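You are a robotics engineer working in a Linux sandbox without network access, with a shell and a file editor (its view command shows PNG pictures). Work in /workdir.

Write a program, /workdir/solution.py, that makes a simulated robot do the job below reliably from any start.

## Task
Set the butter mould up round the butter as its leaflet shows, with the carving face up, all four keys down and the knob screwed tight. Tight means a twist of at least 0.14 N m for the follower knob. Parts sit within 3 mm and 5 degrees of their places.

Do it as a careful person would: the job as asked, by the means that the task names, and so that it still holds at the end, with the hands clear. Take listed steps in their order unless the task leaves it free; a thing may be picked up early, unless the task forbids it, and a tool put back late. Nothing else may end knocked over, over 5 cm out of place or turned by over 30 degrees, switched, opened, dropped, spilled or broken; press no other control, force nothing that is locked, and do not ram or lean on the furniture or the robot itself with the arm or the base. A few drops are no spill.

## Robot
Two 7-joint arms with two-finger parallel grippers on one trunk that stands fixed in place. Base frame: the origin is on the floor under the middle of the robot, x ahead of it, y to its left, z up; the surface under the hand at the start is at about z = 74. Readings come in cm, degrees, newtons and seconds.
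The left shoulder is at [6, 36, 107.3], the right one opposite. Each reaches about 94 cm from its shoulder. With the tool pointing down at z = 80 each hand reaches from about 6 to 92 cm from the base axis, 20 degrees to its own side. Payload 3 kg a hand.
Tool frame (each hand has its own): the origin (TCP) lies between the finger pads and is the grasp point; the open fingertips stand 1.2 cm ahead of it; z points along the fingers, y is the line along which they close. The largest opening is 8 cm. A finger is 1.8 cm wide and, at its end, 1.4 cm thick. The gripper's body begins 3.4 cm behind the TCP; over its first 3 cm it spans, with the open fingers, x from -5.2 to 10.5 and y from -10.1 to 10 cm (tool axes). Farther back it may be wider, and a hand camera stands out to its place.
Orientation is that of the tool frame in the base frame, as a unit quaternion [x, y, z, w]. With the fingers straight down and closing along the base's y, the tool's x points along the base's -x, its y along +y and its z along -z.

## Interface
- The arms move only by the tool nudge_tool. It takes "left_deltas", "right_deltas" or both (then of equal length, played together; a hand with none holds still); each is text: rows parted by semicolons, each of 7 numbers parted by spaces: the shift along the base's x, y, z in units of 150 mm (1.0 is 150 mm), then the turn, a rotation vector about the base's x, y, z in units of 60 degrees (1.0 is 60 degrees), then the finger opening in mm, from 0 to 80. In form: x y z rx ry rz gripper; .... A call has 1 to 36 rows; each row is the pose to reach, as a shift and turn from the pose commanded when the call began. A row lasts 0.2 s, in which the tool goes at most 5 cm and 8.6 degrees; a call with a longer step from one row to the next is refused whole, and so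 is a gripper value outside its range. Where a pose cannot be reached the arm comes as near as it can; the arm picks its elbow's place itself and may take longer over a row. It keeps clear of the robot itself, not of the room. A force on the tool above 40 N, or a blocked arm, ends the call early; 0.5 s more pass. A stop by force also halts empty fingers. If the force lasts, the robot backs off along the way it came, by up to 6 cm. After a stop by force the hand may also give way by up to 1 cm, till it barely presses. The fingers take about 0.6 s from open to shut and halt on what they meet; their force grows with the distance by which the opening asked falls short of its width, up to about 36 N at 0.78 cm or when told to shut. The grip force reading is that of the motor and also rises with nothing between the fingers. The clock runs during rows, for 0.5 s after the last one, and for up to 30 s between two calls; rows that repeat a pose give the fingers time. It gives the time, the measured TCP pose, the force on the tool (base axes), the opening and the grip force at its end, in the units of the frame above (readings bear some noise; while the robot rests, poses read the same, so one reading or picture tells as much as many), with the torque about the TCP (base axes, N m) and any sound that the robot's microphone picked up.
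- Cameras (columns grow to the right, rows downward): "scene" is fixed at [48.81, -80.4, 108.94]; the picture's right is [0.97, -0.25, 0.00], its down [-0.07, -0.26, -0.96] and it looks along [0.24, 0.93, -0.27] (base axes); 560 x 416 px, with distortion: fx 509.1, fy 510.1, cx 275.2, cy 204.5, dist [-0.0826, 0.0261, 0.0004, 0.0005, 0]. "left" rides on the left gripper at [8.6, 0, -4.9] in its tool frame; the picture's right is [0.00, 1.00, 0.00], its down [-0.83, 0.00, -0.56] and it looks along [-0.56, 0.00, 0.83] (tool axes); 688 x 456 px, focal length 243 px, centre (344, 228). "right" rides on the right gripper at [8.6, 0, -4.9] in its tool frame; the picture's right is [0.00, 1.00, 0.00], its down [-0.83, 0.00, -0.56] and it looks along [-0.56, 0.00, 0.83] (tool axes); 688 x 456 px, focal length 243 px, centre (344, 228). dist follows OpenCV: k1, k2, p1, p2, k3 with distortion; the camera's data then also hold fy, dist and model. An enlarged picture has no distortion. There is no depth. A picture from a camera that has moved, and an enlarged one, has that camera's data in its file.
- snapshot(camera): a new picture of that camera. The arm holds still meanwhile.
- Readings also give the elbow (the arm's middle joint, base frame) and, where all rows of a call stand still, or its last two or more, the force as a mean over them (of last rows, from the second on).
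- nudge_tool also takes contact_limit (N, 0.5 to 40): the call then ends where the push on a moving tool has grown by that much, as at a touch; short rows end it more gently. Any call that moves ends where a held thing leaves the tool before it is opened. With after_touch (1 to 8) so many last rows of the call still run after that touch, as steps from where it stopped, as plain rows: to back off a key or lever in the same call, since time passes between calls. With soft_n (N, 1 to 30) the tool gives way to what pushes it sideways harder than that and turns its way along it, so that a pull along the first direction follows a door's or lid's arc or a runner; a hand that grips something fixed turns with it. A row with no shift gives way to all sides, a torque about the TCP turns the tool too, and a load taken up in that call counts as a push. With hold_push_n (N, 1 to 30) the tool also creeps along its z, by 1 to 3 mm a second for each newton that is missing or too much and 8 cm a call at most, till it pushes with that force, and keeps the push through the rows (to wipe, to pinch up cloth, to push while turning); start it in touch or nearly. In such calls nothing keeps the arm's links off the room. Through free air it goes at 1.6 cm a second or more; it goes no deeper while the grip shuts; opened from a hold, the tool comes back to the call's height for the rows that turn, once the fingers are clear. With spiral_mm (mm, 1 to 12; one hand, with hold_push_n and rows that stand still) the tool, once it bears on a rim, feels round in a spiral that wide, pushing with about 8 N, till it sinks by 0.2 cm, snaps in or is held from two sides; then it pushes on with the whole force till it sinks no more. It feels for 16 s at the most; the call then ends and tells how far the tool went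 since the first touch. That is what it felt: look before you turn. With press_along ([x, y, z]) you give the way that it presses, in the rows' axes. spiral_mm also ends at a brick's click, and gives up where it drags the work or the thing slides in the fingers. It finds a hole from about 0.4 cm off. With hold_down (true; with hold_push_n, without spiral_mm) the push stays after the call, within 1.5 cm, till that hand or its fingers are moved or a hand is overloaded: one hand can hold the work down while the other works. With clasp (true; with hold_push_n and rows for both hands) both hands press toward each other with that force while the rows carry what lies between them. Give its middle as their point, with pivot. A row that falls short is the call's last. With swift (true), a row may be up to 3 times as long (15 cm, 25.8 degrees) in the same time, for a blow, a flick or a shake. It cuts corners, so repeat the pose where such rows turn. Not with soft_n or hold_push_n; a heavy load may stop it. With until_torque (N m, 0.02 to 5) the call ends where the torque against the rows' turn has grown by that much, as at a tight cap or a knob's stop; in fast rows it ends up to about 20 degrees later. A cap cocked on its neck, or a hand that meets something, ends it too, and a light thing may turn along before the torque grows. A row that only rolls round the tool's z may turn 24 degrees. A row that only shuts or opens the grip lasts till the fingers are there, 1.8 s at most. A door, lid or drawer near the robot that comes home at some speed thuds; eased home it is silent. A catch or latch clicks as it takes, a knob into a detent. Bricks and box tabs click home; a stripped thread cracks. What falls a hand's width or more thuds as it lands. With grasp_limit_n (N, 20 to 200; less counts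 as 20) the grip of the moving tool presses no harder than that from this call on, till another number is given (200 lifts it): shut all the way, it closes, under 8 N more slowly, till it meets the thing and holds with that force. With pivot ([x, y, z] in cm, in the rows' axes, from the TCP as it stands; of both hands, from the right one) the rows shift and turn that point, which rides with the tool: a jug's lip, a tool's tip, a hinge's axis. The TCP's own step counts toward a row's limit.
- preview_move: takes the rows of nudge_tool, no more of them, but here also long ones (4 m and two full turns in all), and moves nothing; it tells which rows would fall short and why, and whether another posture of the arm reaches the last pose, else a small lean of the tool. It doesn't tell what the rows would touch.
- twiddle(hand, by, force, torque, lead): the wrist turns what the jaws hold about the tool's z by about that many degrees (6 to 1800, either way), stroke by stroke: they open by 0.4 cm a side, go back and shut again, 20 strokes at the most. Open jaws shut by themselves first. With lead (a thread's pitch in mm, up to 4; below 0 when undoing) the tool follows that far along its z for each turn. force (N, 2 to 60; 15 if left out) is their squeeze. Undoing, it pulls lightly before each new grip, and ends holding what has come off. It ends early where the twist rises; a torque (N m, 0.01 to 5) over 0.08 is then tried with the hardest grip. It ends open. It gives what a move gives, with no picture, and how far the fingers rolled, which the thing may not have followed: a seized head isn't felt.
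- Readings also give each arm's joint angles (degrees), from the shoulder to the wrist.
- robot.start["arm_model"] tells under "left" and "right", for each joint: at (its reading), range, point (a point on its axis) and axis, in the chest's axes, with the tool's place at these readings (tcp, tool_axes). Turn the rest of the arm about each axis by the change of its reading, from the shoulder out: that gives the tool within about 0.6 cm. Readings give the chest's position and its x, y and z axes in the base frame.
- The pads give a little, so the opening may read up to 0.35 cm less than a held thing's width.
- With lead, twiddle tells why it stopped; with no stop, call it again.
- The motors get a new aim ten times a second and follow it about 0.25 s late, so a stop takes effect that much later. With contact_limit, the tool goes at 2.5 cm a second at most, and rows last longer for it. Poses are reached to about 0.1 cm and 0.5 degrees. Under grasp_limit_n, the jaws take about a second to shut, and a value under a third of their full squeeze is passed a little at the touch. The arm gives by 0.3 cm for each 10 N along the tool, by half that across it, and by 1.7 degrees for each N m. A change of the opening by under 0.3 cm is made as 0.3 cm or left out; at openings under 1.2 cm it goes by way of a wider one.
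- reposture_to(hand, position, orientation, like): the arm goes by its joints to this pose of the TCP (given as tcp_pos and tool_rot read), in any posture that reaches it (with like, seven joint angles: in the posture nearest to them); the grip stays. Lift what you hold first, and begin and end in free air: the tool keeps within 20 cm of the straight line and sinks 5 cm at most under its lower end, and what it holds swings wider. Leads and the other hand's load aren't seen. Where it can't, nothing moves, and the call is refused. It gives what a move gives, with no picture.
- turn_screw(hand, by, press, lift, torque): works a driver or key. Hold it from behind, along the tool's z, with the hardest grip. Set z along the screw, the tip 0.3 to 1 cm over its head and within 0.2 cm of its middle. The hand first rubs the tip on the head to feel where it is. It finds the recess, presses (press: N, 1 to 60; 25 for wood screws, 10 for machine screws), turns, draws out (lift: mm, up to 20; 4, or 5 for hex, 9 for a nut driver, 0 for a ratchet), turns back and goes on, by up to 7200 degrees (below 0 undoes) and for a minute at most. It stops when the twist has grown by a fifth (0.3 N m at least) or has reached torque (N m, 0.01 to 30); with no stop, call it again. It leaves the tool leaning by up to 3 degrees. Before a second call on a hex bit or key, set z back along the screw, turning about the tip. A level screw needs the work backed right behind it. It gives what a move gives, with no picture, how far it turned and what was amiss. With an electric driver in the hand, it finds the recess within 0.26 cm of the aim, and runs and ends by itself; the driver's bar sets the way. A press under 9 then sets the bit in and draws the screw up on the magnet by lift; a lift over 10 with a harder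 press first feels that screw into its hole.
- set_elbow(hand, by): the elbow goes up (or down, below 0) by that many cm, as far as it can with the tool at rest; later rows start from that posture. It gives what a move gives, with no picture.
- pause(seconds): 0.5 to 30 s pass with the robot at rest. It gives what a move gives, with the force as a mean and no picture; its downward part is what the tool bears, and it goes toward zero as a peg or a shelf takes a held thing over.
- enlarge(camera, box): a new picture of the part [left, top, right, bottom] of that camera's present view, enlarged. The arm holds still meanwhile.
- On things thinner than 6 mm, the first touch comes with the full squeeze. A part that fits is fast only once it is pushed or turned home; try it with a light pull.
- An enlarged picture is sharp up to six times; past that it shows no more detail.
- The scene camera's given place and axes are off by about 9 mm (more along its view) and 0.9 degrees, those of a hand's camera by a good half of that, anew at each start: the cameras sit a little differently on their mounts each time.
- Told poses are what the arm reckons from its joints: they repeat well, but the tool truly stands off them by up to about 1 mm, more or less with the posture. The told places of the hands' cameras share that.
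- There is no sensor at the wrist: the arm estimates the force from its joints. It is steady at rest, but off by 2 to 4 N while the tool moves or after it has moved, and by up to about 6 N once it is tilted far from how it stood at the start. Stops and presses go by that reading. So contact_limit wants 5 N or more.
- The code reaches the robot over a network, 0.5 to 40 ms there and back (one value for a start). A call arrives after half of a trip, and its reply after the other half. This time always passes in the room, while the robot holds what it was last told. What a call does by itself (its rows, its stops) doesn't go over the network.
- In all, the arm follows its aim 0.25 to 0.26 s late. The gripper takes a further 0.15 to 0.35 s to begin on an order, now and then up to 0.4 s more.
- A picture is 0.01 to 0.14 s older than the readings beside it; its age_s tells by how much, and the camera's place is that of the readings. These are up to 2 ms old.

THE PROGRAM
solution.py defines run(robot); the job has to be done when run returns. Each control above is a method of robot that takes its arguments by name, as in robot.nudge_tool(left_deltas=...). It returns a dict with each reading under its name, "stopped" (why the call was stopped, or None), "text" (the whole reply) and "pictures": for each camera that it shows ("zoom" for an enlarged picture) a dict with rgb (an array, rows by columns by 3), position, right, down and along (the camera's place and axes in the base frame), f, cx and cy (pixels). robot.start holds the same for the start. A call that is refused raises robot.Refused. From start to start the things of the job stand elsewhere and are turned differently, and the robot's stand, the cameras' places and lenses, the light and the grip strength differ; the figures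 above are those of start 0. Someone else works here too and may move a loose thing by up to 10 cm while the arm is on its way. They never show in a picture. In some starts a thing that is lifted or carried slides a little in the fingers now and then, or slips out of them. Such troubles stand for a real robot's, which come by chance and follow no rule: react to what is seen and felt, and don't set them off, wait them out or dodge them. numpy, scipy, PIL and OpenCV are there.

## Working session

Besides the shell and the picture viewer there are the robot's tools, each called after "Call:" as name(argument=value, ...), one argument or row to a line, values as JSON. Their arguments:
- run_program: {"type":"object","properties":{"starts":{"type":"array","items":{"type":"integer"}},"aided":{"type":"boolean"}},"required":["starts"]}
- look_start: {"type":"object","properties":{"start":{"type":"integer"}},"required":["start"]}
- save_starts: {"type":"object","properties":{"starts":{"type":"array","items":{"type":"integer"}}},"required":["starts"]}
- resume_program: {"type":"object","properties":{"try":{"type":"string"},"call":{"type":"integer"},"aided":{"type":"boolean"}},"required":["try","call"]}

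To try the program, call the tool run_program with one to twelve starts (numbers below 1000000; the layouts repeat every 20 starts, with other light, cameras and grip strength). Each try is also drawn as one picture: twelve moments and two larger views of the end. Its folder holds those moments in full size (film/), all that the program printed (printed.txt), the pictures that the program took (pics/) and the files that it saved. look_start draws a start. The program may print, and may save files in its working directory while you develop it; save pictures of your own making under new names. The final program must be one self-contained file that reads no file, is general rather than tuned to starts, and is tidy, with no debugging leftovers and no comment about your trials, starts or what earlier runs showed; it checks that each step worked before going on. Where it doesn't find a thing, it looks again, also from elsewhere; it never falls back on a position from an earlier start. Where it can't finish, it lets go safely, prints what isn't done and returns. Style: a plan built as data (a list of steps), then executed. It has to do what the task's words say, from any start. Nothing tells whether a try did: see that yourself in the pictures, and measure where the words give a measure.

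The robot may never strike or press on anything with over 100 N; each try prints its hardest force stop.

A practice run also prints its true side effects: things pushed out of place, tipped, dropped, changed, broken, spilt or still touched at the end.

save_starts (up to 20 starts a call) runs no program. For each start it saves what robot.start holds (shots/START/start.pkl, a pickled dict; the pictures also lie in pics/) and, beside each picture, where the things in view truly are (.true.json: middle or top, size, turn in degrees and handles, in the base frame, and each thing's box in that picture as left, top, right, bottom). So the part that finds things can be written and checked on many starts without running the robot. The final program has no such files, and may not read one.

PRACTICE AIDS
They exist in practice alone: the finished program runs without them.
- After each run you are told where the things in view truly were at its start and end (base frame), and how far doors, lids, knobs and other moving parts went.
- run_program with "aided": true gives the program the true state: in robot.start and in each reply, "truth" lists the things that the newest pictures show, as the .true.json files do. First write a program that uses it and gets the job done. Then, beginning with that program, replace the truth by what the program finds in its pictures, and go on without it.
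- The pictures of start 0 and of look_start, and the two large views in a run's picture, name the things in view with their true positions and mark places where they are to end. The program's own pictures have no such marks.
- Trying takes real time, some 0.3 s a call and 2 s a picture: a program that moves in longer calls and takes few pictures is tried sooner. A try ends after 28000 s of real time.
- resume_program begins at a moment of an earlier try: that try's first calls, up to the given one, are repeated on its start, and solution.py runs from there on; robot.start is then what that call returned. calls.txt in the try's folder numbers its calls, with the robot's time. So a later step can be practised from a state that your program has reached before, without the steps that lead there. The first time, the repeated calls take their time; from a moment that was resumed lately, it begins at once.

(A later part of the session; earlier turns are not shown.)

View /workdir/v/a.png

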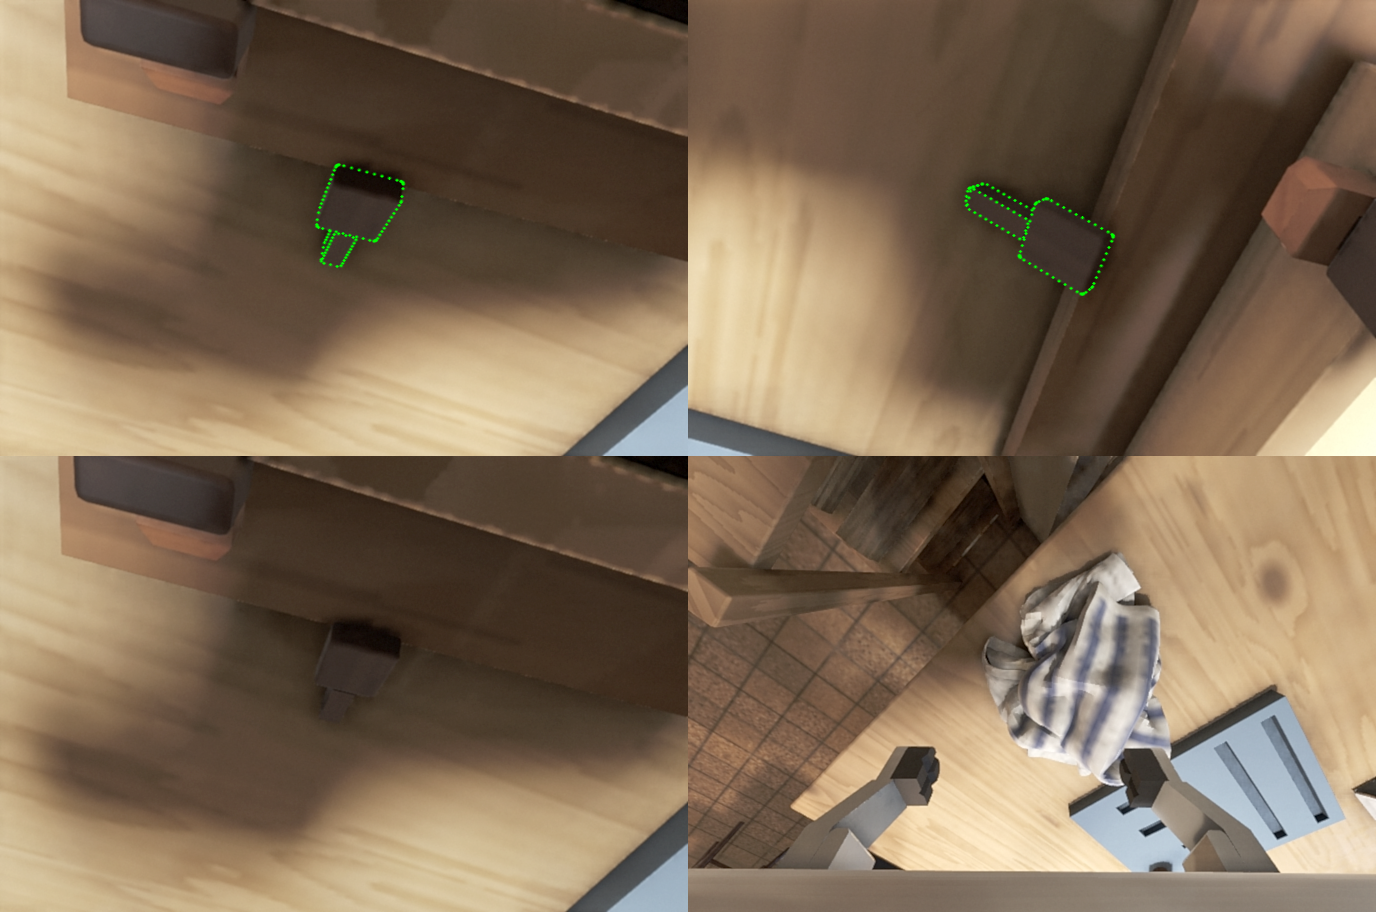

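```bash
cd /workdir; wc -l src/*.py; cat src/f_bench.py
```

```text
   231 src/a_geom.py
   183 src/b_parts.py
   380 src/c_vision.py
   234 src/d_arm.py
   270 src/e_grasp.py
   227 src/f_bench.py
   531 src/g_job.py
    38 src/h_run.py
  2094 total


# ---------------------------------------------------------------- keeping track of things

WORK_AREA = np.array([66.0, 0.0, TABLE])


class Bench:
    """The two hands, and all that is known of the things on the table."""

    def __init__(self, robot):
        readings = dict(robot.start)
        self.hands = [Hand(robot, name, readings) for name in ("left", "right")]
        self.things = []

    def other(self, hand):
        return self.hands[hand is self.hands[0]]

    def all(self, kind):
        return [t for t in self.things if t.kind == kind]

    def besides(self, thing):
        return [t for t in self.things if t is not thing and t not in thing.riders]

    def carrier(self, part):
        return next((t for t in self.things if part in t.riders), None)

    def loosen(self, part):
        if self.carrier(part):
            self.carrier(part).riders.remove(part)

    # ------------------------------------------------ getting about

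    def travel(self, hand, T):
        """Goes to T by way of a level above everything on the table, with the other hand out of the way."""
        self.park(self.other(hand))
        self.cross(hand, T)

    def cross(self, hand, T):
        tops = [apply(t.T, t.shape.corners)[:, 2].max() for t in self.things if t.kind != "leaflet" and t is not hand.held]
        hang = max(P[2, 3] - lowest(hand.bodies(P)) for P in [hand.aim] + hand.way(hand.aim, T))
        level = max(tops + [TABLE + 10]) + 2.0 + hang
        start, end = [shifted(P, max(0.0, level - P[2, 3]) * Z) for P in (hand.aim, T)]
        hand.go(start, end, pace=3.0 if hand.held else 4.0)
        if end[2, 3] > T[2, 3] and hand.feel(T):
            raise Trouble(f"the {hand.name} hand met something on its way down")

    def park(self, hand):
        if not hand.is_parked:
            self.cross(hand, hand.parking)

    def view(self, hand, *things):
        points = np.vstack([t.centre + corners(*[t.shape.radius * 0.7 + 1.5] * 3) for t in things]) if things else None
        return hand.view(self.other(hand), points)

    def look_at(self, point, distance, turn=0, slant=22, hand=None):
        """Brings a camera to where it sees the point, turned that far from the line from its shoulder."""
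        hand = hand or min(self.hands, key=lambda h: (h.held is not None, size(point - h.shoulder)))
        out = (point - hand.shoulder) * [1, 1, 0]
        heading = np.degrees(np.arctan2(out[1], out[0])) - turn * hand.side
        changes = itertools.product(range(-16, 60, 2), (0, 6, 12, 18), (0, 30, -30, 60))
        tools = (viewpoint(point - short * unit(out), distance, heading - more * hand.side, slant - steeper)
                 for short, steeper, more in sorted(changes, key=lambda change: np.abs(change) @ [1, 0.5, 0.2]))
        tool = next((T for T in tools if hand.reaches(T, 2.0)), None)
        if tool is None:
            raise Trouble("no camera can be brought there")
        hand.open_if_empty()
        self.travel(hand, tool)
        return hand

    # ------------------------------------------------ finding

    def overviews(self, turn=0):
        views = []
        for hand in self.hands:
            hand.open_if_empty()
            self.cross(hand, viewpoint(WORK_AREA + 27 * hand.side * Y, 46, -turn * hand.side, 10 if turn == 0 else 22))
        for hand in self.hands:
            views.append(self.view(hand))
        return views

    def best_in(self, views, model, others, middle=None, reach=(32, 36), any_way_up=False):
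        """The thing like the model that agrees best with all the views, and how sure it is."""
        found = []
        for view in views[:4]:
            around = middle if middle is not None else np.r_[WORK_AREA[0] + 28 * (model.kind == "leaflet"), 0.6 * view.eye[1]]
            results = search(view, model, around, reach, others, any_way_up)
            if model.kind == "rack" and not model.riders:
                found += [(settle([view], rack, others), rack) for _, bare in results[:4] for rack in filled_racks(bare)]
            else:
                found += results[:4 if any_way_up else 2]
        found.sort(key=lambda result: -result[0])
        if len(views) > 1 and views[0].mount.known:
            found = [(settle(views, thing, others), thing) for _, thing in found[:8 if any_way_up else 5]]
        return max(found, key=lambda result: result[0], default=(0.0, None))

    def find(self, kinds, views=()):
        """Adds a thing of each kind to what is known, looking from other sides while one is missing; returns the last views."""
        for turn in (0, 40, -40, 0):
            views = views or self.overviews(turn)
            for kind in kinds:
                if not self.all(kind):
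                    sureness, thing = self.best_in(views, Thing(kind, np.eye(4)), self.things)
                    if sureness > (0.55 if kind in FITTINGS else SURE):
                        self.things += [thing] + thing.riders
                    elif kind == "rack":
                        break
            missing = [kind for kind in kinds if not self.all(kind) and kind not in ("board", "leaflet")]
            if not missing:
                return views
            views = ()
        raise Trouble("not found: " + ", ".join(missing))

    def survey(self):
        """Works out how the hands' cameras truly sit, and finds everything."""
        self.things = []
        for hand in self.hands:
            hand.mount.error, hand.mount.known = np.zeros(6), False
        overviews = self.find(["sole"])
        close = [view for pair in zip(*map(self.calibrate, self.hands, overviews)) for view in pair]
        self.find(["rack", "board"], overviews + close)
        fittings = [t for t in self.things if t.kind in FITTINGS]
        fit(overviews + close, {t: on_table(t, 1.0) for t in fittings}, self.things, COARSE[1:], calibrate=True)
        self.check_agreement(close, fittings)
        self.find(["board", "plate", "butter", "follower", "knob", "leaflet"], overviews + close)

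    def sight(self, view, thing):
        """Where a thing seems to lie in the picture of a camera that may sit higher or lower than told."""
        best = (0.55, None)
        for rise in (0.0, -0.8, 0.8, -1.6, 1.6, -2.4, 2.4):
            if best[0] < 0.8:
                view.error = np.r_[rise * view.told[2, :3], 0 * Z]
                sureness, seen = self.best_in([view], thing, [], thing.centre, (12, 12))
                best = max(best, (sureness, shifted(turned_like(seen.T, thing.T), -rise * Z)), key=lambda result: result[0])
        if best[1] is None:
            raise Trouble(f"the {thing.kind} is not where it was")
        return best[1]

    def calibrate(self, hand, overview):
        """Sights the sole from three sides, and fits the camera's mount so that all agrees; returns the new views."""
        sole = self.all("sole")[0]
        views = [self.view(self.look_at(sole.centre, 27, turn, slant, hand)) for turn, slant in ((0, 25), (80, 30), (170, 12))]
        for view in [overview] + views:
            view.error = step_between(np.eye(4), inv(view.told) @ sole.T @ inv(self.sight(view, sole)) @ view.told)
        fit([overview] + views, {sole: on_table(sole, 2.0)}, (), COARSE[1:], calibrate=True)
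        self.check_agreement([overview] + views, [sole])
        hand.mount.known = True
        return views

    def check_agreement(self, views, things):
        for view in views:
            if share_found(*fit([view], {t: Prior(t.T, 1e-3, 1e-3) for t in things}, self.things, (0.1,)).values()) < 0.55:
                raise Trouble("the pictures do not agree")

    def confirm(self, view, thing, earlier=()):
        """Refits a thing near where it was, along with earlier views of it; returns whether it is still there."""
        carrier = self.carrier(thing) or thing
        before = {t: t.T for t in [carrier] + carrier.riders}
        prior = on_table(carrier, 0.5) if carrier.kind in FITTINGS else loosely_at(carrier, 0.5, 4.0)
        support = fit([view], {carrier: prior}, self.things, (0.5, 0.3) + FINE[1:])
        there = share_found(*support.values()) > 0.55 and (thing is carrier or support[thing][0] > 0.45 * support[thing][1])
        if not there or earlier:
            there = there and (not earlier or is_near(before[carrier], carrier.T, 0.5, 5.0))
            for t, T in before.items():
                t.T = T
        if there and earlier:
            fit([view] + list(earlier), {carrier: prior}, self.things)
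        return there

    def look_closely(self, thing, turns):
        """Fits a thing to close views from two sides; returns how sure that is, the pose and the views."""
        views = [self.view(self.look_at(thing.centre, 16 + thing.shape.radius, turn, 28), thing) for turn in turns]
        return refine(views, thing, self.things), thing.T, views

    def examine(self, thing, turns=(0, 90)):
        """Makes sure that a thing is where it was, or else looks for it; returns close views of it."""
        before = thing.T
        sureness, T, views = self.look_closely(thing, turns)
        if sureness > (SURE if thing.kind in FITTINGS else PLAINLY_THERE):
            return views
        thing.move_to(before)
        return self.relocate(thing, (sureness, T, views))

    def likely_spots(self, thing):
        """Yields places where a lost thing may be, with a side to look from: where it was, and what overviews suggest."""
        for turn, overview_turn in ((0, 0), (60, 40)):
            yield thing.centre, turn
            found = self.best_in(self.overviews(overview_turn), thing, self.besides(thing))[1]
            if found:
                yield found.centre, turn

    def relocate(self, thing, best_so_far=(0.0, None, [])):
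        """Looks for a thing that is not plainly where it was; returns close views of it."""
        carrier = self.carrier(thing)
        if carrier:
            self.relocate(carrier)
            if self.confirm(self.view(self.look_at(thing.centre, 24), thing), thing):
                return []
            self.loosen(thing)
        others, last, results = self.besides(thing), thing.T, [best_so_far]
        for spot, turn in self.likely_spots(thing):
            views = [self.view(self.look_at(np.r_[spot[:2], TABLE], 22 + thing.shape.radius, turn + more, 12)) for more in (0, 90)]
            sureness, found = self.best_in(views, thing, others, spot, (16, 16))
            if sureness < 0.78 and thing.kind not in FITTINGS:
                askew = self.best_in(views, thing, others, spot, (16, 16), any_way_up=True)
                sureness, found = askew if askew[0] > sureness + 0.02 else (sureness, found)
            if sureness > 0.5:
                thing.move_to(turned_like(found.T, last))
                results.append(self.look_closely(thing, (turn, turn + 90)))
                thing.move_to(last)
            if results[-1][0] > PLAINLY_THERE:
                break
        sureness, T, views = max(results, key=lambda result: result[0])
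        if sureness < SURE:
            raise Trouble(f"the {thing.kind} cannot be found")
        thing.move_to(T)
        return views


def filled_racks(bare):
    """The rack with its parts in their slots, both ways round."""
    for S in HALF_TURN:
        rack = Thing("rack", bare.T @ S)
        for kind, slots in RACK_SLOTS.items():
            for slot in slots:
                rack.carry(Thing(kind, rack.T @ slot), slot)
        yield rack
```

```bash
cd /workdir; cat dev/mk.sh; cat dev/inj15.py; cat dev/ed.py; ls runs | tail -30
```

```text
#!/bin/bash
# usage: dev/mk.sh 'a-d' extra.py...   builds solution.py
cd /workdir; r=$1; shift
cat src/[$r]_*.py "$@" > solution.py
python3 -m py_compile solution.py && wc -l solution.py

# ======== injected drops
ONCE=set()
_adv=Job.advance
def advance(s,hand,target,here,there):
    k=hand.held.kind
    if k in ('follower','butter') and there is target.stations[-1] and k not in ONCE:
        ONCE.add(k); log('INJECT drop',k)
        if k=='butter': hand.feel(target.pose((0,0,0.4))@inv(hand.hold))
        hand.grip(hand.width+1.2); raise Trouble('injected '+k)
    return _adv(s,hand,target,here,there)
Job.advance=advance
_pick=Job.pick
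def pick(s,part,target):
    hand=_pick(s,part,target)
    if part.kind=='key' and ('key',2) in s.fitted and 'key' not in ONCE:
        ONCE.add('key'); ob=bodies(s.besides(part))
        for sg,x,S in itertools.product(sorted((1,-1),key=lambda g:-g*s.sole.T[1,1]),(-3,0,3),HALF_TURN):
            T=s.sole.T@pose((x,sg*13.0,0.15),rot(X,sg*8))@S; tool=T@inv(hand.hold)
            if hand.reaches(tool) and has_room(tool,4,ob,0.1) and clearance([(part.shape,T)],ob)>0.1:
                log('INJECT drop key',T[:3,3]); s.travel(hand,shifted(tool,3*Z)); hand.feel(tool); hand.grip(4.0); hand.feel(shifted(hand.aim,5*Z)); raise Trouble('injected key')
        log('INJECT no spot')
    return hand
Job.pick=pick
def sub(path,old,new):
    path=__import__('glob').glob('/workdir/src/%s_*.py'%path)[0] if len(path)==1 else path
    s=open(path).read(); assert s.count(old)==1,(path,old,s.count(old)); open(path,'w').write(s.replace(old,new))
def between(path,a,b,new):
    path=__import__('glob').glob('/workdir/src/%s_*.py'%path)[0] if len(path)==1 else path
    s=open(path).read(); assert s.count(a)==1,(path,a,s.count(a)); i=s.index(a); j=s.index(b,i+1) if b else len(s); open(path,'w').write(s[:i]+new+s[j:])
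080_start233
080_start234
080_start236
081_start247
081_start249
081_start254
081_start274
082_start300
082_start301
082_start302
082_start303
082_start304
082_start305
082_start306
082_start307
082_start308
082_start309
083_start310
083_start311
083_start312
083_start313
083_start314
083_start315
083_start316
083_start317
083_start318
083_start319
084_start313
084_start316
084_start331
```

```bash
cd /workdir; cat src/g_job.py
```

```text
# ---------------------------------------------------------------- the job

# The stations through which each part goes home, as shifts from its place; y counts outward.
STATIONS = {"end": [(0, 0, 4.0), (0, 0, 1.5), (0, 0, -0.12)],
            "plate": [(0, 0, 9.0), (0, 0, 7.2), (0, 0, 0.8), (0, 0, -0.08)],
            "butter": [(0, 0, 7.5), (0, 0, 1.0), (0, 0, 0)],
            "side": [(0, 4.8, 8.0), (0, 4.8, 1.0), (0, 4.2, 0.08), (0, -0.1, 0.08)],
            "key": [(0, 1.0, 6.0), (0, 0, 3.3), (0, 0, -0.15)],
            "follower": [(0, 0, 4.0), (0, 0, 1.8), (0, 0, -0.05)],
            "knob": [(0, 0, 3.3), (0, 0, 1.4), (0, 0, 0.2)]}
LET_GO_WITHIN = {"key": 2.0, "butter": 0.4}
JAMS_BEFORE_REGRASP = {"side": 1}
SHUT_IN_BY = {"plate": ("butter", 0), "butter": ("side", 0)}
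REACH = 78.5
PART_PRESS_N, SOLE_PRESS_N = 9, 12
KNOB_TORQUE_NM = 0.22


class Job(Bench):
    def __init__(self, robot):
        super().__init__(robot)
        self.robot, self.fitted, self.done, self.dropped = robot, {}, set(), []
        self.strength, self.out_of_grasp, self.blocked = 30.0, collections.Counter(), []

    @property
    def sole(self):
        return self.all("sole")[0]

    def target(self, kind, number):
        place = PLACES[kind][number]
        stations = [np.multiply(shift, (1, np.sign(place[1, 3]), 1)) for shift in STATIONS[kind]]
        base = {"knob": ("follower", 0), "key": ("end", number // 2)}.get(kind)
        if base:
            return Target(self.fitted[base], inv(PLACES[base[0]][base[1]]) @ place, stations)
        return Target(self.sole, place, stations)

    # ------------------------------------------------ the sole

    def overreach(self, T):
        """How far the farthest place on a sole at T lies beyond easy reach of the hand that serves it."""
        left, right = self.hands
        spots = [(left, p) for p in apply(T, np.r_[corners(7.9, 4.9, 0), corners(0, 8.5, 0)])] + [(right, T[:3, 3])]
        return max(size((p - hand.shoulder)[:2]) for hand, p in spots) - REACH

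    def free_slide(self, obstacles):
        """The shortest slide of the sole into reach that keeps it off the obstacles, or None."""
        sole, options = self.sole, []
        room = min(0.6, clearance(bodies([sole]), obstacles) - 0.1)
        for direction in circle(1, 0, 72):
            slides = [d * direction for d in np.arange(1.0, 32.0)]
            ends = [i for i, slide in enumerate(slides) if self.overreach(shifted(sole.T, slide)) < -0.7]
            if ends:
                gaps = [clearance([(sole.shape, shifted(sole.T, slide))], obstacles, 4.0) for slide in slides[ends[0]::-2]]
                if min(gaps) > room:
                    options.append((ends[0] - 2 * gaps[0], slides[ends[0]]))
        return min(options, key=lambda option: option[0])[1] if options else None

    def slide(self, hand, thing, tool, by, force):
        """Sets the fingertips on a thing and slides it, pressing it down with that force."""
        hand.feel(backed(tool, 1.0))
        hand.feel(shifted(tool, -0.6 * Z), limit=5, pace=0.3)
        hand.follow([hand.aim] * 4 + hand.route((shifted(hand.aim, by),), 0.4), hold_push_n=force, press_along=[0, 0, -1])
        thing.move_to(shifted(thing.T, (hand.tool - tool)[:3, 3] * [1, 1, 0]))
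        hand.aim = hand.tool
        hand.go(backed(hand.aim, APPROACH), pace=1.0)

    def sole_presses(self, slide):
        """Yields a hand, its opening, a pose in the sole's frame that sets the fingertips in the recess, and how far to slide.

        Spread fingers keep the sole from turning. Shut ones can lean, and so reach farther, but only for a first stretch.
        """
        sole, way = self.sole, unit(slide @ self.sole.T[:3, :3])
        heading = np.degrees(np.arctan2(way[1], way[0]))
        spread = [(5.0, rot(Z, yaw) @ DOWN @ rot(Y, pitch), slide) for pitch in (0, -15, 15) for yaw in (90, -90)]
        shut = [(0.0, rot(np.cross(Z, way), lean) @ rot(Z, heading + yaw) @ DOWN, min(length, size(slide)) * unit(slide))
                for lean in (12, 20, 26, 32, 38) for length in (9, 5) for yaw in (90, -90, 180)]
        for (opening, R, by), hand in itertools.product(spread + shut, sorted(self.hands, key=lambda h: size(sole.p - h.shoulder))):
            spot = way / np.abs(way[:2] / (6.3 - 0.4 * opening, 1.9)).max() + 2.55 * Z
            tips = np.vstack([apply(T, shape.corners) for shape, T in fingers(pose(R=R), opening)])
            press = pose(spot - tips[tips[:, 2] < tips[:, 2].min() + 0.01].mean(0), R)
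            tool = sole.T @ press
            if (all(hand.reaches(T) and has_room(T, opening, bodies(self.besides(sole) + sole.riders), 0.2)
                    for T in (tool, shifted(tool, 10 * Z), shifted(tool, by), backed(shifted(tool, by), APPROACH)))
                    and clearance(gripper(tool, opening)[2:], bodies([sole])) > 0.6):
                yield hand, opening, press, by

    def bring_sole_near(self):
        """Slides the sole over the table until all its places are in reach."""
        sole = self.sole
        for _ in range(6):
            if self.overreach(sole.T) < 0.5:
                return
            slide = self.free_slide(bodies(self.besides(sole)))
            if slide is None:
                slide = self.free_slide(bodies([t for t in self.besides(sole) if t.kind in FITTINGS]))
            if slide is None:
                raise Trouble("the sole is out of reach and hemmed in")
            hand, opening, press, by = next(self.sole_presses(slide), [None] * 4)
            if hand is None:
                raise Trouble("the sole is out of reach")
            hand.opening = opening
            self.travel(hand, shifted(sole.T @ press, 10 * Z))
            if self.confirm(self.view(hand), sole):
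                self.slide(hand, sole, sole.T @ press, by, SOLE_PRESS_N)
                hand.go(shifted(hand.aim, 8 * Z))
                if settle([self.view(hand)], sole, self.things) > SURE:
                    continue
            self.relocate(sole)
        raise Trouble("the sole does not slide into reach")

    # ------------------------------------------------ picking up

    def choose_pick(self, part, target):
        """A hand and a grasp: one that fits the part if there is any, and none that has been blocked twice."""
        obstacles = bodies(self.besides(part))
        if part.kind == "knob":
            level = square_to(np.cross(Z, part.T[:3, 2]) + 0.05 * part.T[:3, 0], part.T[:3, 2])
            part.T = pose(part.p, np.c_[level, np.cross(part.T[:3, 2], level), part.T[:3, 2]])
        fitting, others = list(grasps(part.kind, True)), list(grasps(part.kind, False))
        options = [picks(self.hands, part, obstacles, fitting, lambda hand, grasp: target.turned_for(hand, part, grasp, obstacles)),
                   picks(self.hands, part, obstacles, others, lambda hand, grasp: handover(hand, grasp, self.other(hand), part, target, obstacles)),
                   picks(self.hands, part, obstacles, fitting + others, lambda hand, grasp: True)]
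        if tilt_of(part.T) < 30 and part.kind in ("plate", "butter", "follower"):
            del options[1]
        for hand, grasp in itertools.chain(*options):
            if sum(is_near(grasp.tool(part.T), T, 3.0, 25) for T in self.blocked) < 2:
                return hand, grasp
        return None, None

    def draw_nearer(self, part):
        """Hooks the fingertips behind a part that is hard to reach and slides it in; returns whether that could be tried."""
        for hand, opening, tools in hooks(self.hands, part, self.besides(part)):
            hand.opening, expected = opening, part.centre
            self.travel(hand, backed(tools[0], APPROACH + 2))
            if self.confirm(self.view(hand, part), part):
                tools = [shifted(T, (part.centre - expected) * [1, 1, 0]) for T in tools]
                if hand.reach_in(tools[0]):
                    hand.feel(*tools[1:], pace=0.3)
                    part.T = shifted(part.T, (hand.tool - tools[0])[:3, 3] * [1, 1, 0.5])
                    hand.feel(shifted(hand.aim, 0.8 * unit((tools[0] - tools[-1])[:3, 3] * [1, 1, 0])))
                hand.feel(backed(hand.aim, APPROACH))
            return True
        return False

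    def drag(self, part):
        """Presses on a part that cannot be grasped and slides it to where it has room; returns whether that could be tried."""
        for hand, tool, by in drags(self.hands, part, self.besides(part)):
            beneath = [t for t in self.things if t.kind in ("rack", "sole") and clearance(bodies([part]), bodies([t])) < 0.3]
            hand.opening = 0.0
            self.travel(hand, backed(tool, APPROACH))
            self.slide(hand, part, tool, by, PART_PRESS_N)
            for thing in beneath:
                self.examine(thing)
            return True
        return False

    def come_over(self, part, target):
        """Brings a hand to just short of the part, looking at it on the way; returns the hand and its grasp.

        A part that lies awkwardly is slid to a better place, unless another of its kind can be tried first.
        """
        views = [] if self.carrier(part) else self.examine(part)
        for attempt in range(8):
            hand, grasp = self.choose_pick(part, target)
            self.out_of_grasp[part] += not grasp
            awkward = part.kind == "butter" and grasp.roll if grasp else self.out_of_grasp[self.next_part(part.kind)]
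            if awkward and not self.carrier(part) and (self.draw_nearer if part.kind == "butter" else self.drag)(part):
                views = self.examine(part)
                continue
            if not grasp:
                raise Trouble(f"the {part.kind} lies where no hand can take it")
            hand.opening, planned = grasp.opening, grasp.tool(part.T)
            self.travel(hand, shifted(backed(planned, APPROACH), 7 * Z))
            if self.confirm(self.view(hand, part), part, views):
                if hand.feel(backed(grasp.tool(part.T), APPROACH)):
                    self.blocked.append(planned)
                    raise Trouble(f"something is in the way to the {part.kind}")
                if self.confirm(self.view(hand, part), part, views):
                    if (is_near(grasp.tool(part.T), planned, 0.12, 1.5) or hand.reaches(grasp.tool(part.T), -0.3)
                            and opening_for(grasp, part.T, part, bodies(self.besides(part)), 0.0)):
                        return hand, grasp
                    continue
            if attempt > 1 and self.carrier(part):
                self.loosen(part)
                views = self.examine(part)
            else:
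                views = self.relocate(part)
        raise Trouble(f"no grasp on the {part.kind} holds up")

    def close_on(self, hand, part, grasp):
        """Goes in, shuts the fingers and checks that the part is between them."""
        tool = grasp.tool(part.T)
        if not hand.reach_in(backed(tool, 2.5), tool):
            self.blocked.append(tool)
            raise Trouble(f"the fingers met something at the {part.kind}")
        if part.kind == "butter":
            hand.grip_gently(grasp.width, self.strength)
            if grasp.width > 5:
                part.shape = butter_shape(min(grasp.width, hand.gap + 0.1 + hand.grip_force / 40))
        elif grasp.roll:
            hand.grip(0, grasp_limit_n=20)
        else:
            hand.grip(0, grasp_limit_n=200)
            self.strength = hand.grip_force
        if not grasp.width - (0.9 if part.kind == "butter" else 0.45) < hand.gap < max(grasp.width, grasp.span) + 0.25:
            raise Trouble(f"the fingers missed the {part.kind}")
        self.loosen(part)
        hand.held, hand.hold, hand.width, hand.jams = part, inv(hand.tool) @ part.T, grasp.width, 0

    def pick(self, part, target):
        hand, grasp = self.come_over(part, target)
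        self.close_on(hand, part, grasp)
        drawn_out = shifted(hand.aim, target.way_out(part))
        if hand.feel(drawn_out, shifted(drawn_out, 2.0 * Z), limit=18):
            raise Trouble(f"the {part.kind} does not come up with the hand")
        if grasp.roll and part.kind != "butter":
            hand.grip(0, grasp_limit_n=200)
        hand.go(shifted(hand.aim, 6.0 * Z), pace=2.0)
        slanted = hand.gap > grasp.width + 0.05 or not grasp.roll
        self.measure_hold(hand, self.view(hand, part), [inv(grasp.T)] + [hand.hold] * slanted)
        return hand

    def measure_hold(self, hand, view, guesses=()):
        """Sees how the part lies in the fingers, which it may have slid in or left.

        The less a fit moves it, the more that fit is favoured. A key shows so few edges that it is first held nearly still,
        and a side shows too little of its ends to be moved lengthwise.
        """
        if hand.has_lost_hold:
            raise Trouble(f"the {hand.held.kind} has slipped out")
        part, others, tool = Thing(hand.held.kind, hand.held.T), self.besides(hand.held), hand.tool
        if part.kind == "butter" and hand.width > 5:
            part.shape = butter_shape(hand.gap + hand.grip_force / 100)
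        if part.shape.weights[view.edge_points(part, others)].sum() < 25:
            return
        guesses = list(guesses) or [hand.hold]
        pivoted = [pose(R=rot(Y, pitch)) @ guesses[0] for pitch in (0, -15, 15, -30, 30)]
        sunk = [pose(z * Z) @ hold for hold in pivoted for z in (0.0, 0.9)]
        shoved = [pose(x * X) @ hold for hold in pivoted for x in (-0.8, 0.8) if part.kind != "side"]
        still = (0.05, 0.15, 0.05), (1.5, 0.7, 2.0)
        loose = (0.05 if part.kind == "side" else 0.4, 0.15, 0.4), (8.0 if part.kind == "butter" else 1.5, 6.0, 2.0)
        trials = [(guesses, still, FINE[1:], 0.075), (guesses, loose, FINE, 0.0),
                  (sunk, loose, COARSE[1:], -0.2), (shoved, loose, COARSE[1:], -0.3)]
        merit, T = -np.inf, None
        for holds, spreads, tolerances, favour in trials[part.kind != "key":]:
            for hold in holds:
                if merit < 1 + favour:
                    part.T = tool @ hold
                    support = fit([view], {part: Prior(part.T, *spreads, tool[:3, :3], tool[:3, 3])}, others, tolerances)[part]
                    merit, T = max((merit, T), (share_found(support) + favour, part.T), key=lambda result: result[0])
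        if merit < 0.33:
            raise Trouble(f"the {part.kind} cannot be made out in the fingers")
        hand.held.T, hand.hold = T, inv(tool) @ T

    def pass_on(self, giver, target):
        """Hands the part over, so that the other hand holds it as it has to be fitted; returns that hand, or None."""
        part, taker = giver.held, self.other(giver)
        given = Grasp(inv(giver.hold), giver.width, 0)
        plan = handover(giver, given, taker, part, target, bodies(self.besides(part)))
        if not plan:
            return None
        taken, meeting = plan
        self.travel(giver, meeting @ given.T)
        taker.opening = taken.opening
        self.cross(taker, backed(taken.tool(part.T), 10))
        self.measure_hold(giver, self.view(giver, part))
        if taker.feel(backed(taken.tool(part.T), APPROACH)) or not self.confirm(self.view(taker, part), part):
            raise Trouble(f"the {part.kind} is not where the {taker.name} hand expects it")
        giver.hold = inv(giver.tool) @ part.T
        self.close_on(taker, part, taken)
        giver.held = None
        giver.grip(giver.width + 1.0)
        giver.feel(backed(giver.aim, 4.0))
        giver.go(backed(giver.aim, 10.0))
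        self.park(giver)
        self.measure_hold(taker, self.view(taker, part), [inv(taken.T)])
        return taker

    def put_down(self, hand):
        """Lays the held part on a free spot of the table."""
        spot = spot_for(hand, hand.held, hand.hold, bodies(self.besides(hand.held)))
        if spot is None:
            raise Trouble(f"there is no room to lay the {hand.held.kind} down")
        tool = spot @ inv(hand.hold)
        self.travel(hand, shifted(tool, 1.5 * Z))
        hand.feel(shifted(tool, -0.3 * Z), limit=5, pace=0.15)
        self.let_go(hand)

    # ------------------------------------------------ fitting

    def measure(self, hand):
        """Sees the held part and the mould in one picture, where enough of them shows."""
        view = self.view(hand, hand.held) if hand.held.shape.radius < 4 else self.view(hand)
        self.measure_hold(hand, view)
        in_sight = sum(t.shape.weights[view.edge_points(t, self.things)].sum() for t in [self.sole] + self.sole.riders) > 100
        if in_sight and not self.confirm(view, self.sole):
            raise Trouble("the mould is not where it was")

    def advance(self, hand, target, here, there):
        """Takes the held part to the next station; where it lands on a rim it is drawn back and tried a little aside."""
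        inward = unit(there - here)
        across = np.cross(X, inward)
        gently = dict(limit=6 if hand.held.kind in ("butter", "knob") else 9, pace=0.25 if there is target.stations[-1] else 0.5)
        near_enough = LET_GO_WITHIN.get(hand.held.kind, 0.16) if there is target.stations[-1] else 0.4
        for aside in (0 * X, 0 * X, 0.12 * across, -0.12 * across, 0.12 * X, -0.12 * X):
            hand.feel(*[target.pose(shift + aside) @ inv(hand.hold) for shift in (here, there)], **gently)
            self.measure(hand)
            reached = apply(inv(target.base.T), hand.held.p) - target.place[:3, 3]
            if min(there @ inward, 0) - reached @ inward < near_enough:
                return
            hand.feel(target.pose(here) @ inv(hand.hold), limit=15)
            self.measure(hand)
        hand.jams += 1
        raise Trouble(f"the {hand.held.kind} does not go home")

    def go_through(self, hand, target, stations):
        """Takes the held part from station to station, correcting at each; in trouble it is drawn back to the last one."""
        for here, there in zip(stations, stations[1:]):
            try:
                self.advance(hand, target, here, there)
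            except Trouble:
                if not hand.has_lost_hold:
                    hand.feel(target.pose(target.stations[-2] if there is target.stations[-1] else here) @ inv(hand.hold), limit=15)
                raise

    def bring_in(self, part, target, stations):
        """Fetches the part and takes it through the stations; returns the hand and the target as it suits the hand."""
        hand, turned = self.take(part, target)
        self.travel(hand, turned.pose(stations[0]) @ inv(hand.hold))
        self.measure(hand)
        self.go_through(hand, turned, stations)
        return hand, turned

    def screw_down(self, hand, target):
        """Sets the knob on the follower's stud and turns it until the twist has risen to that of a tight knob."""
        hand.feel(*[target.pose(shift) @ inv(hand.hold) for shift in target.stations[-2:]], limit=5, pace=0.12)
        hand.held, lean = None, lean_and_yaw(hand.aim)[0]
        on_head = apply(target.pose(), (0, 0, 3.45))
        for _ in range(12):
            reply = self.robot.twiddle(hand=hand.name, by=450, force=20, torque=KNOB_TORQUE_NM, lead=1.3)
            stopped = hand.take_in(reply)["stopped"]
            hand.aim, hand.opening = hand.tool, hand.gap
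            if stopped and "torque asked for" in stopped:
                return
            hand.feel(tool_at(on_head, lean_and_yaw(hand.aim)[1], lean))
        raise Trouble("the knob does not come tight")

    def let_go(self, hand):
        hand.held = None
        hand.grip(max(hand.opening, hand.width + 0.9))
        hand.feel(backed(hand.aim, 2.5))
        hand.go(shifted(hand.aim, 4.0 * Z))

    def press_down(self, part, home):
        """Pushes a part that may stand too high with the shut fingertips; returns how high above home it is then felt."""
        free_hands = [hand for hand in self.hands if not hand.held]
        for hand, tool in presses(free_hands, part.copy_at(home), bodies(self.besides(part))):
            hand.opening = 0.0
            self.travel(hand, shifted(tool, 3.5 * Z))
            hand.feel(shifted(tool, -0.4 * Z), limit=PART_PRESS_N, pace=0.3)
            height = (hand.tool - tool)[2, 3]
            hand.go(shifted(hand.aim, 4.0 * Z))
            hand.grip(4.0)
            return height
        return 0.0

    def misfit(self, views, part, target, start=None):
        """How far a part is seen to lie from its place; a turn, or edges that are missing, count as a distance."""
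        goal = target.pose()
        part.T = goal if start is None else start
        support = fit(views, {part: Prior(part.T, (0.3, 0.3, 0.005 if part.kind == "butter" else 0.3), 2.0)}, self.things)[part]
        middle = size(part.centre - apply(goal, part.shape.centre))
        return max(middle, 0.06 * size(step_between(goal, part.T)[3:]), 0.6 - 0.7 * share_found(support))

    def take(self, part, target):
        """Gets the part into a hand that can fit it; returns that hand and the target as it suits the hand.

        A part that has jammed may lie otherwise in the fingers than it seems to, and is taken afresh.
        """
        for hand in self.hands:
            if hand.held and (hand.held is not part or hand.jams >= JAMS_BEFORE_REGRASP.get(part.kind, 2)):
                self.put_down(hand)
        hand = next((hand for hand in self.hands if hand.held), None)
        for _ in range(5):
            hand = hand or self.pick(part, target)
            turned = target.turned_for(hand, part, Grasp(inv(hand.hold), hand.width, 0), bodies(self.besides(part)), -0.2)
            if turned and hand.hold[2, 2] < (-0.99 if part.kind == "knob" else -0.7):
                return hand, turned
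            hand = self.pass_on(hand, target) or self.put_down(hand)
        raise Trouble(f"the {part.kind} cannot be brought to its place")

    def has_fallen_home(self, part, target):
        return (part.kind != "knob" and all(hand.held is not part for hand in self.hands)
                and is_near(turned_like(part.T, target.pose()), target.pose(), 0.3, 4.0)
                and self.misfit(self.examine(self.sole), part, target) < 0.17)

    def fit_part(self, kind, number):
        part, target = self.next_part(kind), self.target(kind, number)
        if self.has_fallen_home(part, target):
            return self.count_as_fitted(part, number)
        for allowed in (0.17, 0.22, 0.27) if kind == "butter" else (0.27,):
            hand, turned = self.bring_in(part, target, target.stations[:-1] if kind == "knob" else target.stations)
            if kind == "knob":
                self.screw_down(hand, turned)
            self.let_go(hand)
            if kind == "key" and (part.T - target.pose())[2, 3] > 0.4 and self.press_down(part, target.pose()) > 0.45:
                break
            view = self.view(hand, part)
            self.confirm(view, self.sole)
            if self.misfit([view], part, target) < allowed or self.misfit(self.examine(self.sole), part, target) < allowed:
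                return self.count_as_fitted(part, number)
        raise Trouble(f"the {kind} is not in its place")

    def hang_on_tenons(self, kind, number):
        """Stands a side on the sole with the tenons half through its slots."""
        side, target = self.next_part(kind), self.target(kind, number)
        hand, _ = self.bring_in(side, target, target.stations[:-1] + [target.midway])
        self.let_go(hand)
        side.T = turned_like(side.T, target.pose())
        self.sole.carry(side, shifted(target.place, target.midway * Y))

    def slide_home(self, kind, number):
        """Slides a side home by its top edge, so that the inner finger passes over the butter."""
        side, target = self.next_part(kind), self.target(kind, number)
        self.done.discard(("hang_on_tenons", kind, number))
        self.misfit(self.examine(self.sole), side, target, side.T)
        for allowed in (0.15, 0.2, 0.27):
            self.sole.carry(side, inv(self.sole.T) @ side.T)
            options = [(hand, grasp) for grasp in top_edge_grasps() for hand in self.hands
                       if all(hand.reaches(grasp.tool(T)) for T in (side.T, shifted(side.T, 8 * Z), target.pose()))]
            if not options:
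                raise Trouble("the side is out of reach")
            hand, grasp = options[0]
            hand.opening = grasp.width + 1.2
            self.travel(hand, backed(grasp.tool(side.T), 4.0))
            if not self.confirm(self.view(hand), side):
                raise Trouble("the side does not stand on its tenons")
            self.close_on(hand, side, grasp)
            self.go_through(hand, target, [target.midway, target.stations[-1]])
            self.let_go(hand)
            self.sole.carry(side, target.place)
            if self.misfit(self.examine(self.sole), side, target, side.T) < allowed:
                self.done.add(("hang_on_tenons", kind, number))
                return self.count_as_fitted(side, number)
        raise Trouble("the side is not in its place")

    def count_as_fitted(self, part, number):
        self.sole.carry(part, PLACES[part.kind][number])
        self.fitted[part.kind, number] = part

    def next_part(self, kind):
        """A part of that kind that is not fitted yet: one that has left the rack first, unless no hand could take it."""
        spare = [t for t in self.all(kind) if t not in self.fitted.values()]
        return min(spare, key=lambda t: (t not in self.sole.riders, self.out_of_grasp[t], self.carrier(t) is not None))

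    # ------------------------------------------------ checking and recovering

    def seems_off(self, views, kind, number, allowed):
        part, target = self.fitted[kind, number], Target(self.sole, PLACES[kind][number], [])
        twin = part.copy_at(target.pose())
        in_sight = sum(twin.shape.weights[view.edge_points(twin, self.besides(part))].sum() for view in views) > 50
        before, off = part.T, in_sight and self.misfit(views, part, target) > allowed
        part.T = before
        return off

    def is_keyed(self, part):
        keys = [key for key in self.all("key") if key.p[2] > TABLE + 4.5]
        return part.kind in ("end", "side") and clearance(bodies(keys), bodies([part]), 1.0) < 0.5

    def inspect(self):
        """Looks the mould over, and presses down walls and keys that seem off their places.

        Returns the parts that are still off, seen from other sides. They have to be fitted again, unless a key holds them.
        """
        views = self.examine(self.sole)
        suspects = [place for place in self.fitted if SHUT_IN_BY.get(place[0]) not in self.fitted and self.seems_off(views, *place, 0.3)]
        for kind, number in suspects:
            if kind in ("end", "side", "key"):
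                self.press_down(self.fitted[kind, number], self.sole.T @ PLACES[kind][number])
        views = self.examine(self.sole, (45, 135)) if suspects else views
        amiss = {place: self.fitted[place] for place in suspects if self.seems_off(views, *place, 0.4)}
        for place, part in amiss.items():
            if not self.is_keyed(part):
                self.loosen(self.fitted.pop(place))
                self.done = {step for step in self.done if step[1:] != place}
        return list(amiss.values())

    def check_mould(self):
        amiss = self.inspect()
        if amiss:
            raise Trouble("off its place: " + ", ".join(part.kind for part in amiss))

    def withdraw(self, hand):
        """Brings a hand out of whatever it was at and up to its parking place."""
        if hand.held and hand.has_lost_hold:
            lost, hand.held = hand.held, None
            lost.T = fallen(lost, self.besides(lost))
            self.dropped.append(lost)
        hand.aim = hand.tool
        if not hand.held and not hand.is_parked:
            hand.grip(max(hand.opening, min(hand.gap + 1.1, 8.0)) if hand.opening < hand.gap else hand.opening)
            hand.feel(backed(hand.aim, 3.0), limit=15)
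        try:
            self.park(hand)
        except Trouble:
            hand.feel(shifted(hand.aim, 6.0 * Z), limit=15)
            hand.unwind()

    def recover(self):
        """Frees the hands and looks the mould over; a dropped part is found first, since it may hide others."""
        for hand in sorted(self.hands, key=lambda hand: hand.held is not None):
            self.withdraw(hand)
        while self.dropped:
            self.examine(self.dropped.pop())
        if ("survey",) in self.done:
            self.inspect()
            if self.overreach(self.sole.T) > 0.5 and ("plate", 0) not in self.fitted:
                self.done.discard(("bring_sole_near",))

    def stand_clear(self):
        """Lays down whatever is still held, and parks both hands."""
        for hand in self.hands:
            with contextlib.suppress(Trouble, self.robot.Refused):
                self.withdraw(hand)
        for hand in self.hands:
            with contextlib.suppress(Trouble, self.robot.Refused):
                if hand.held:
                    self.put_down(hand)
                    self.park(hand)
```

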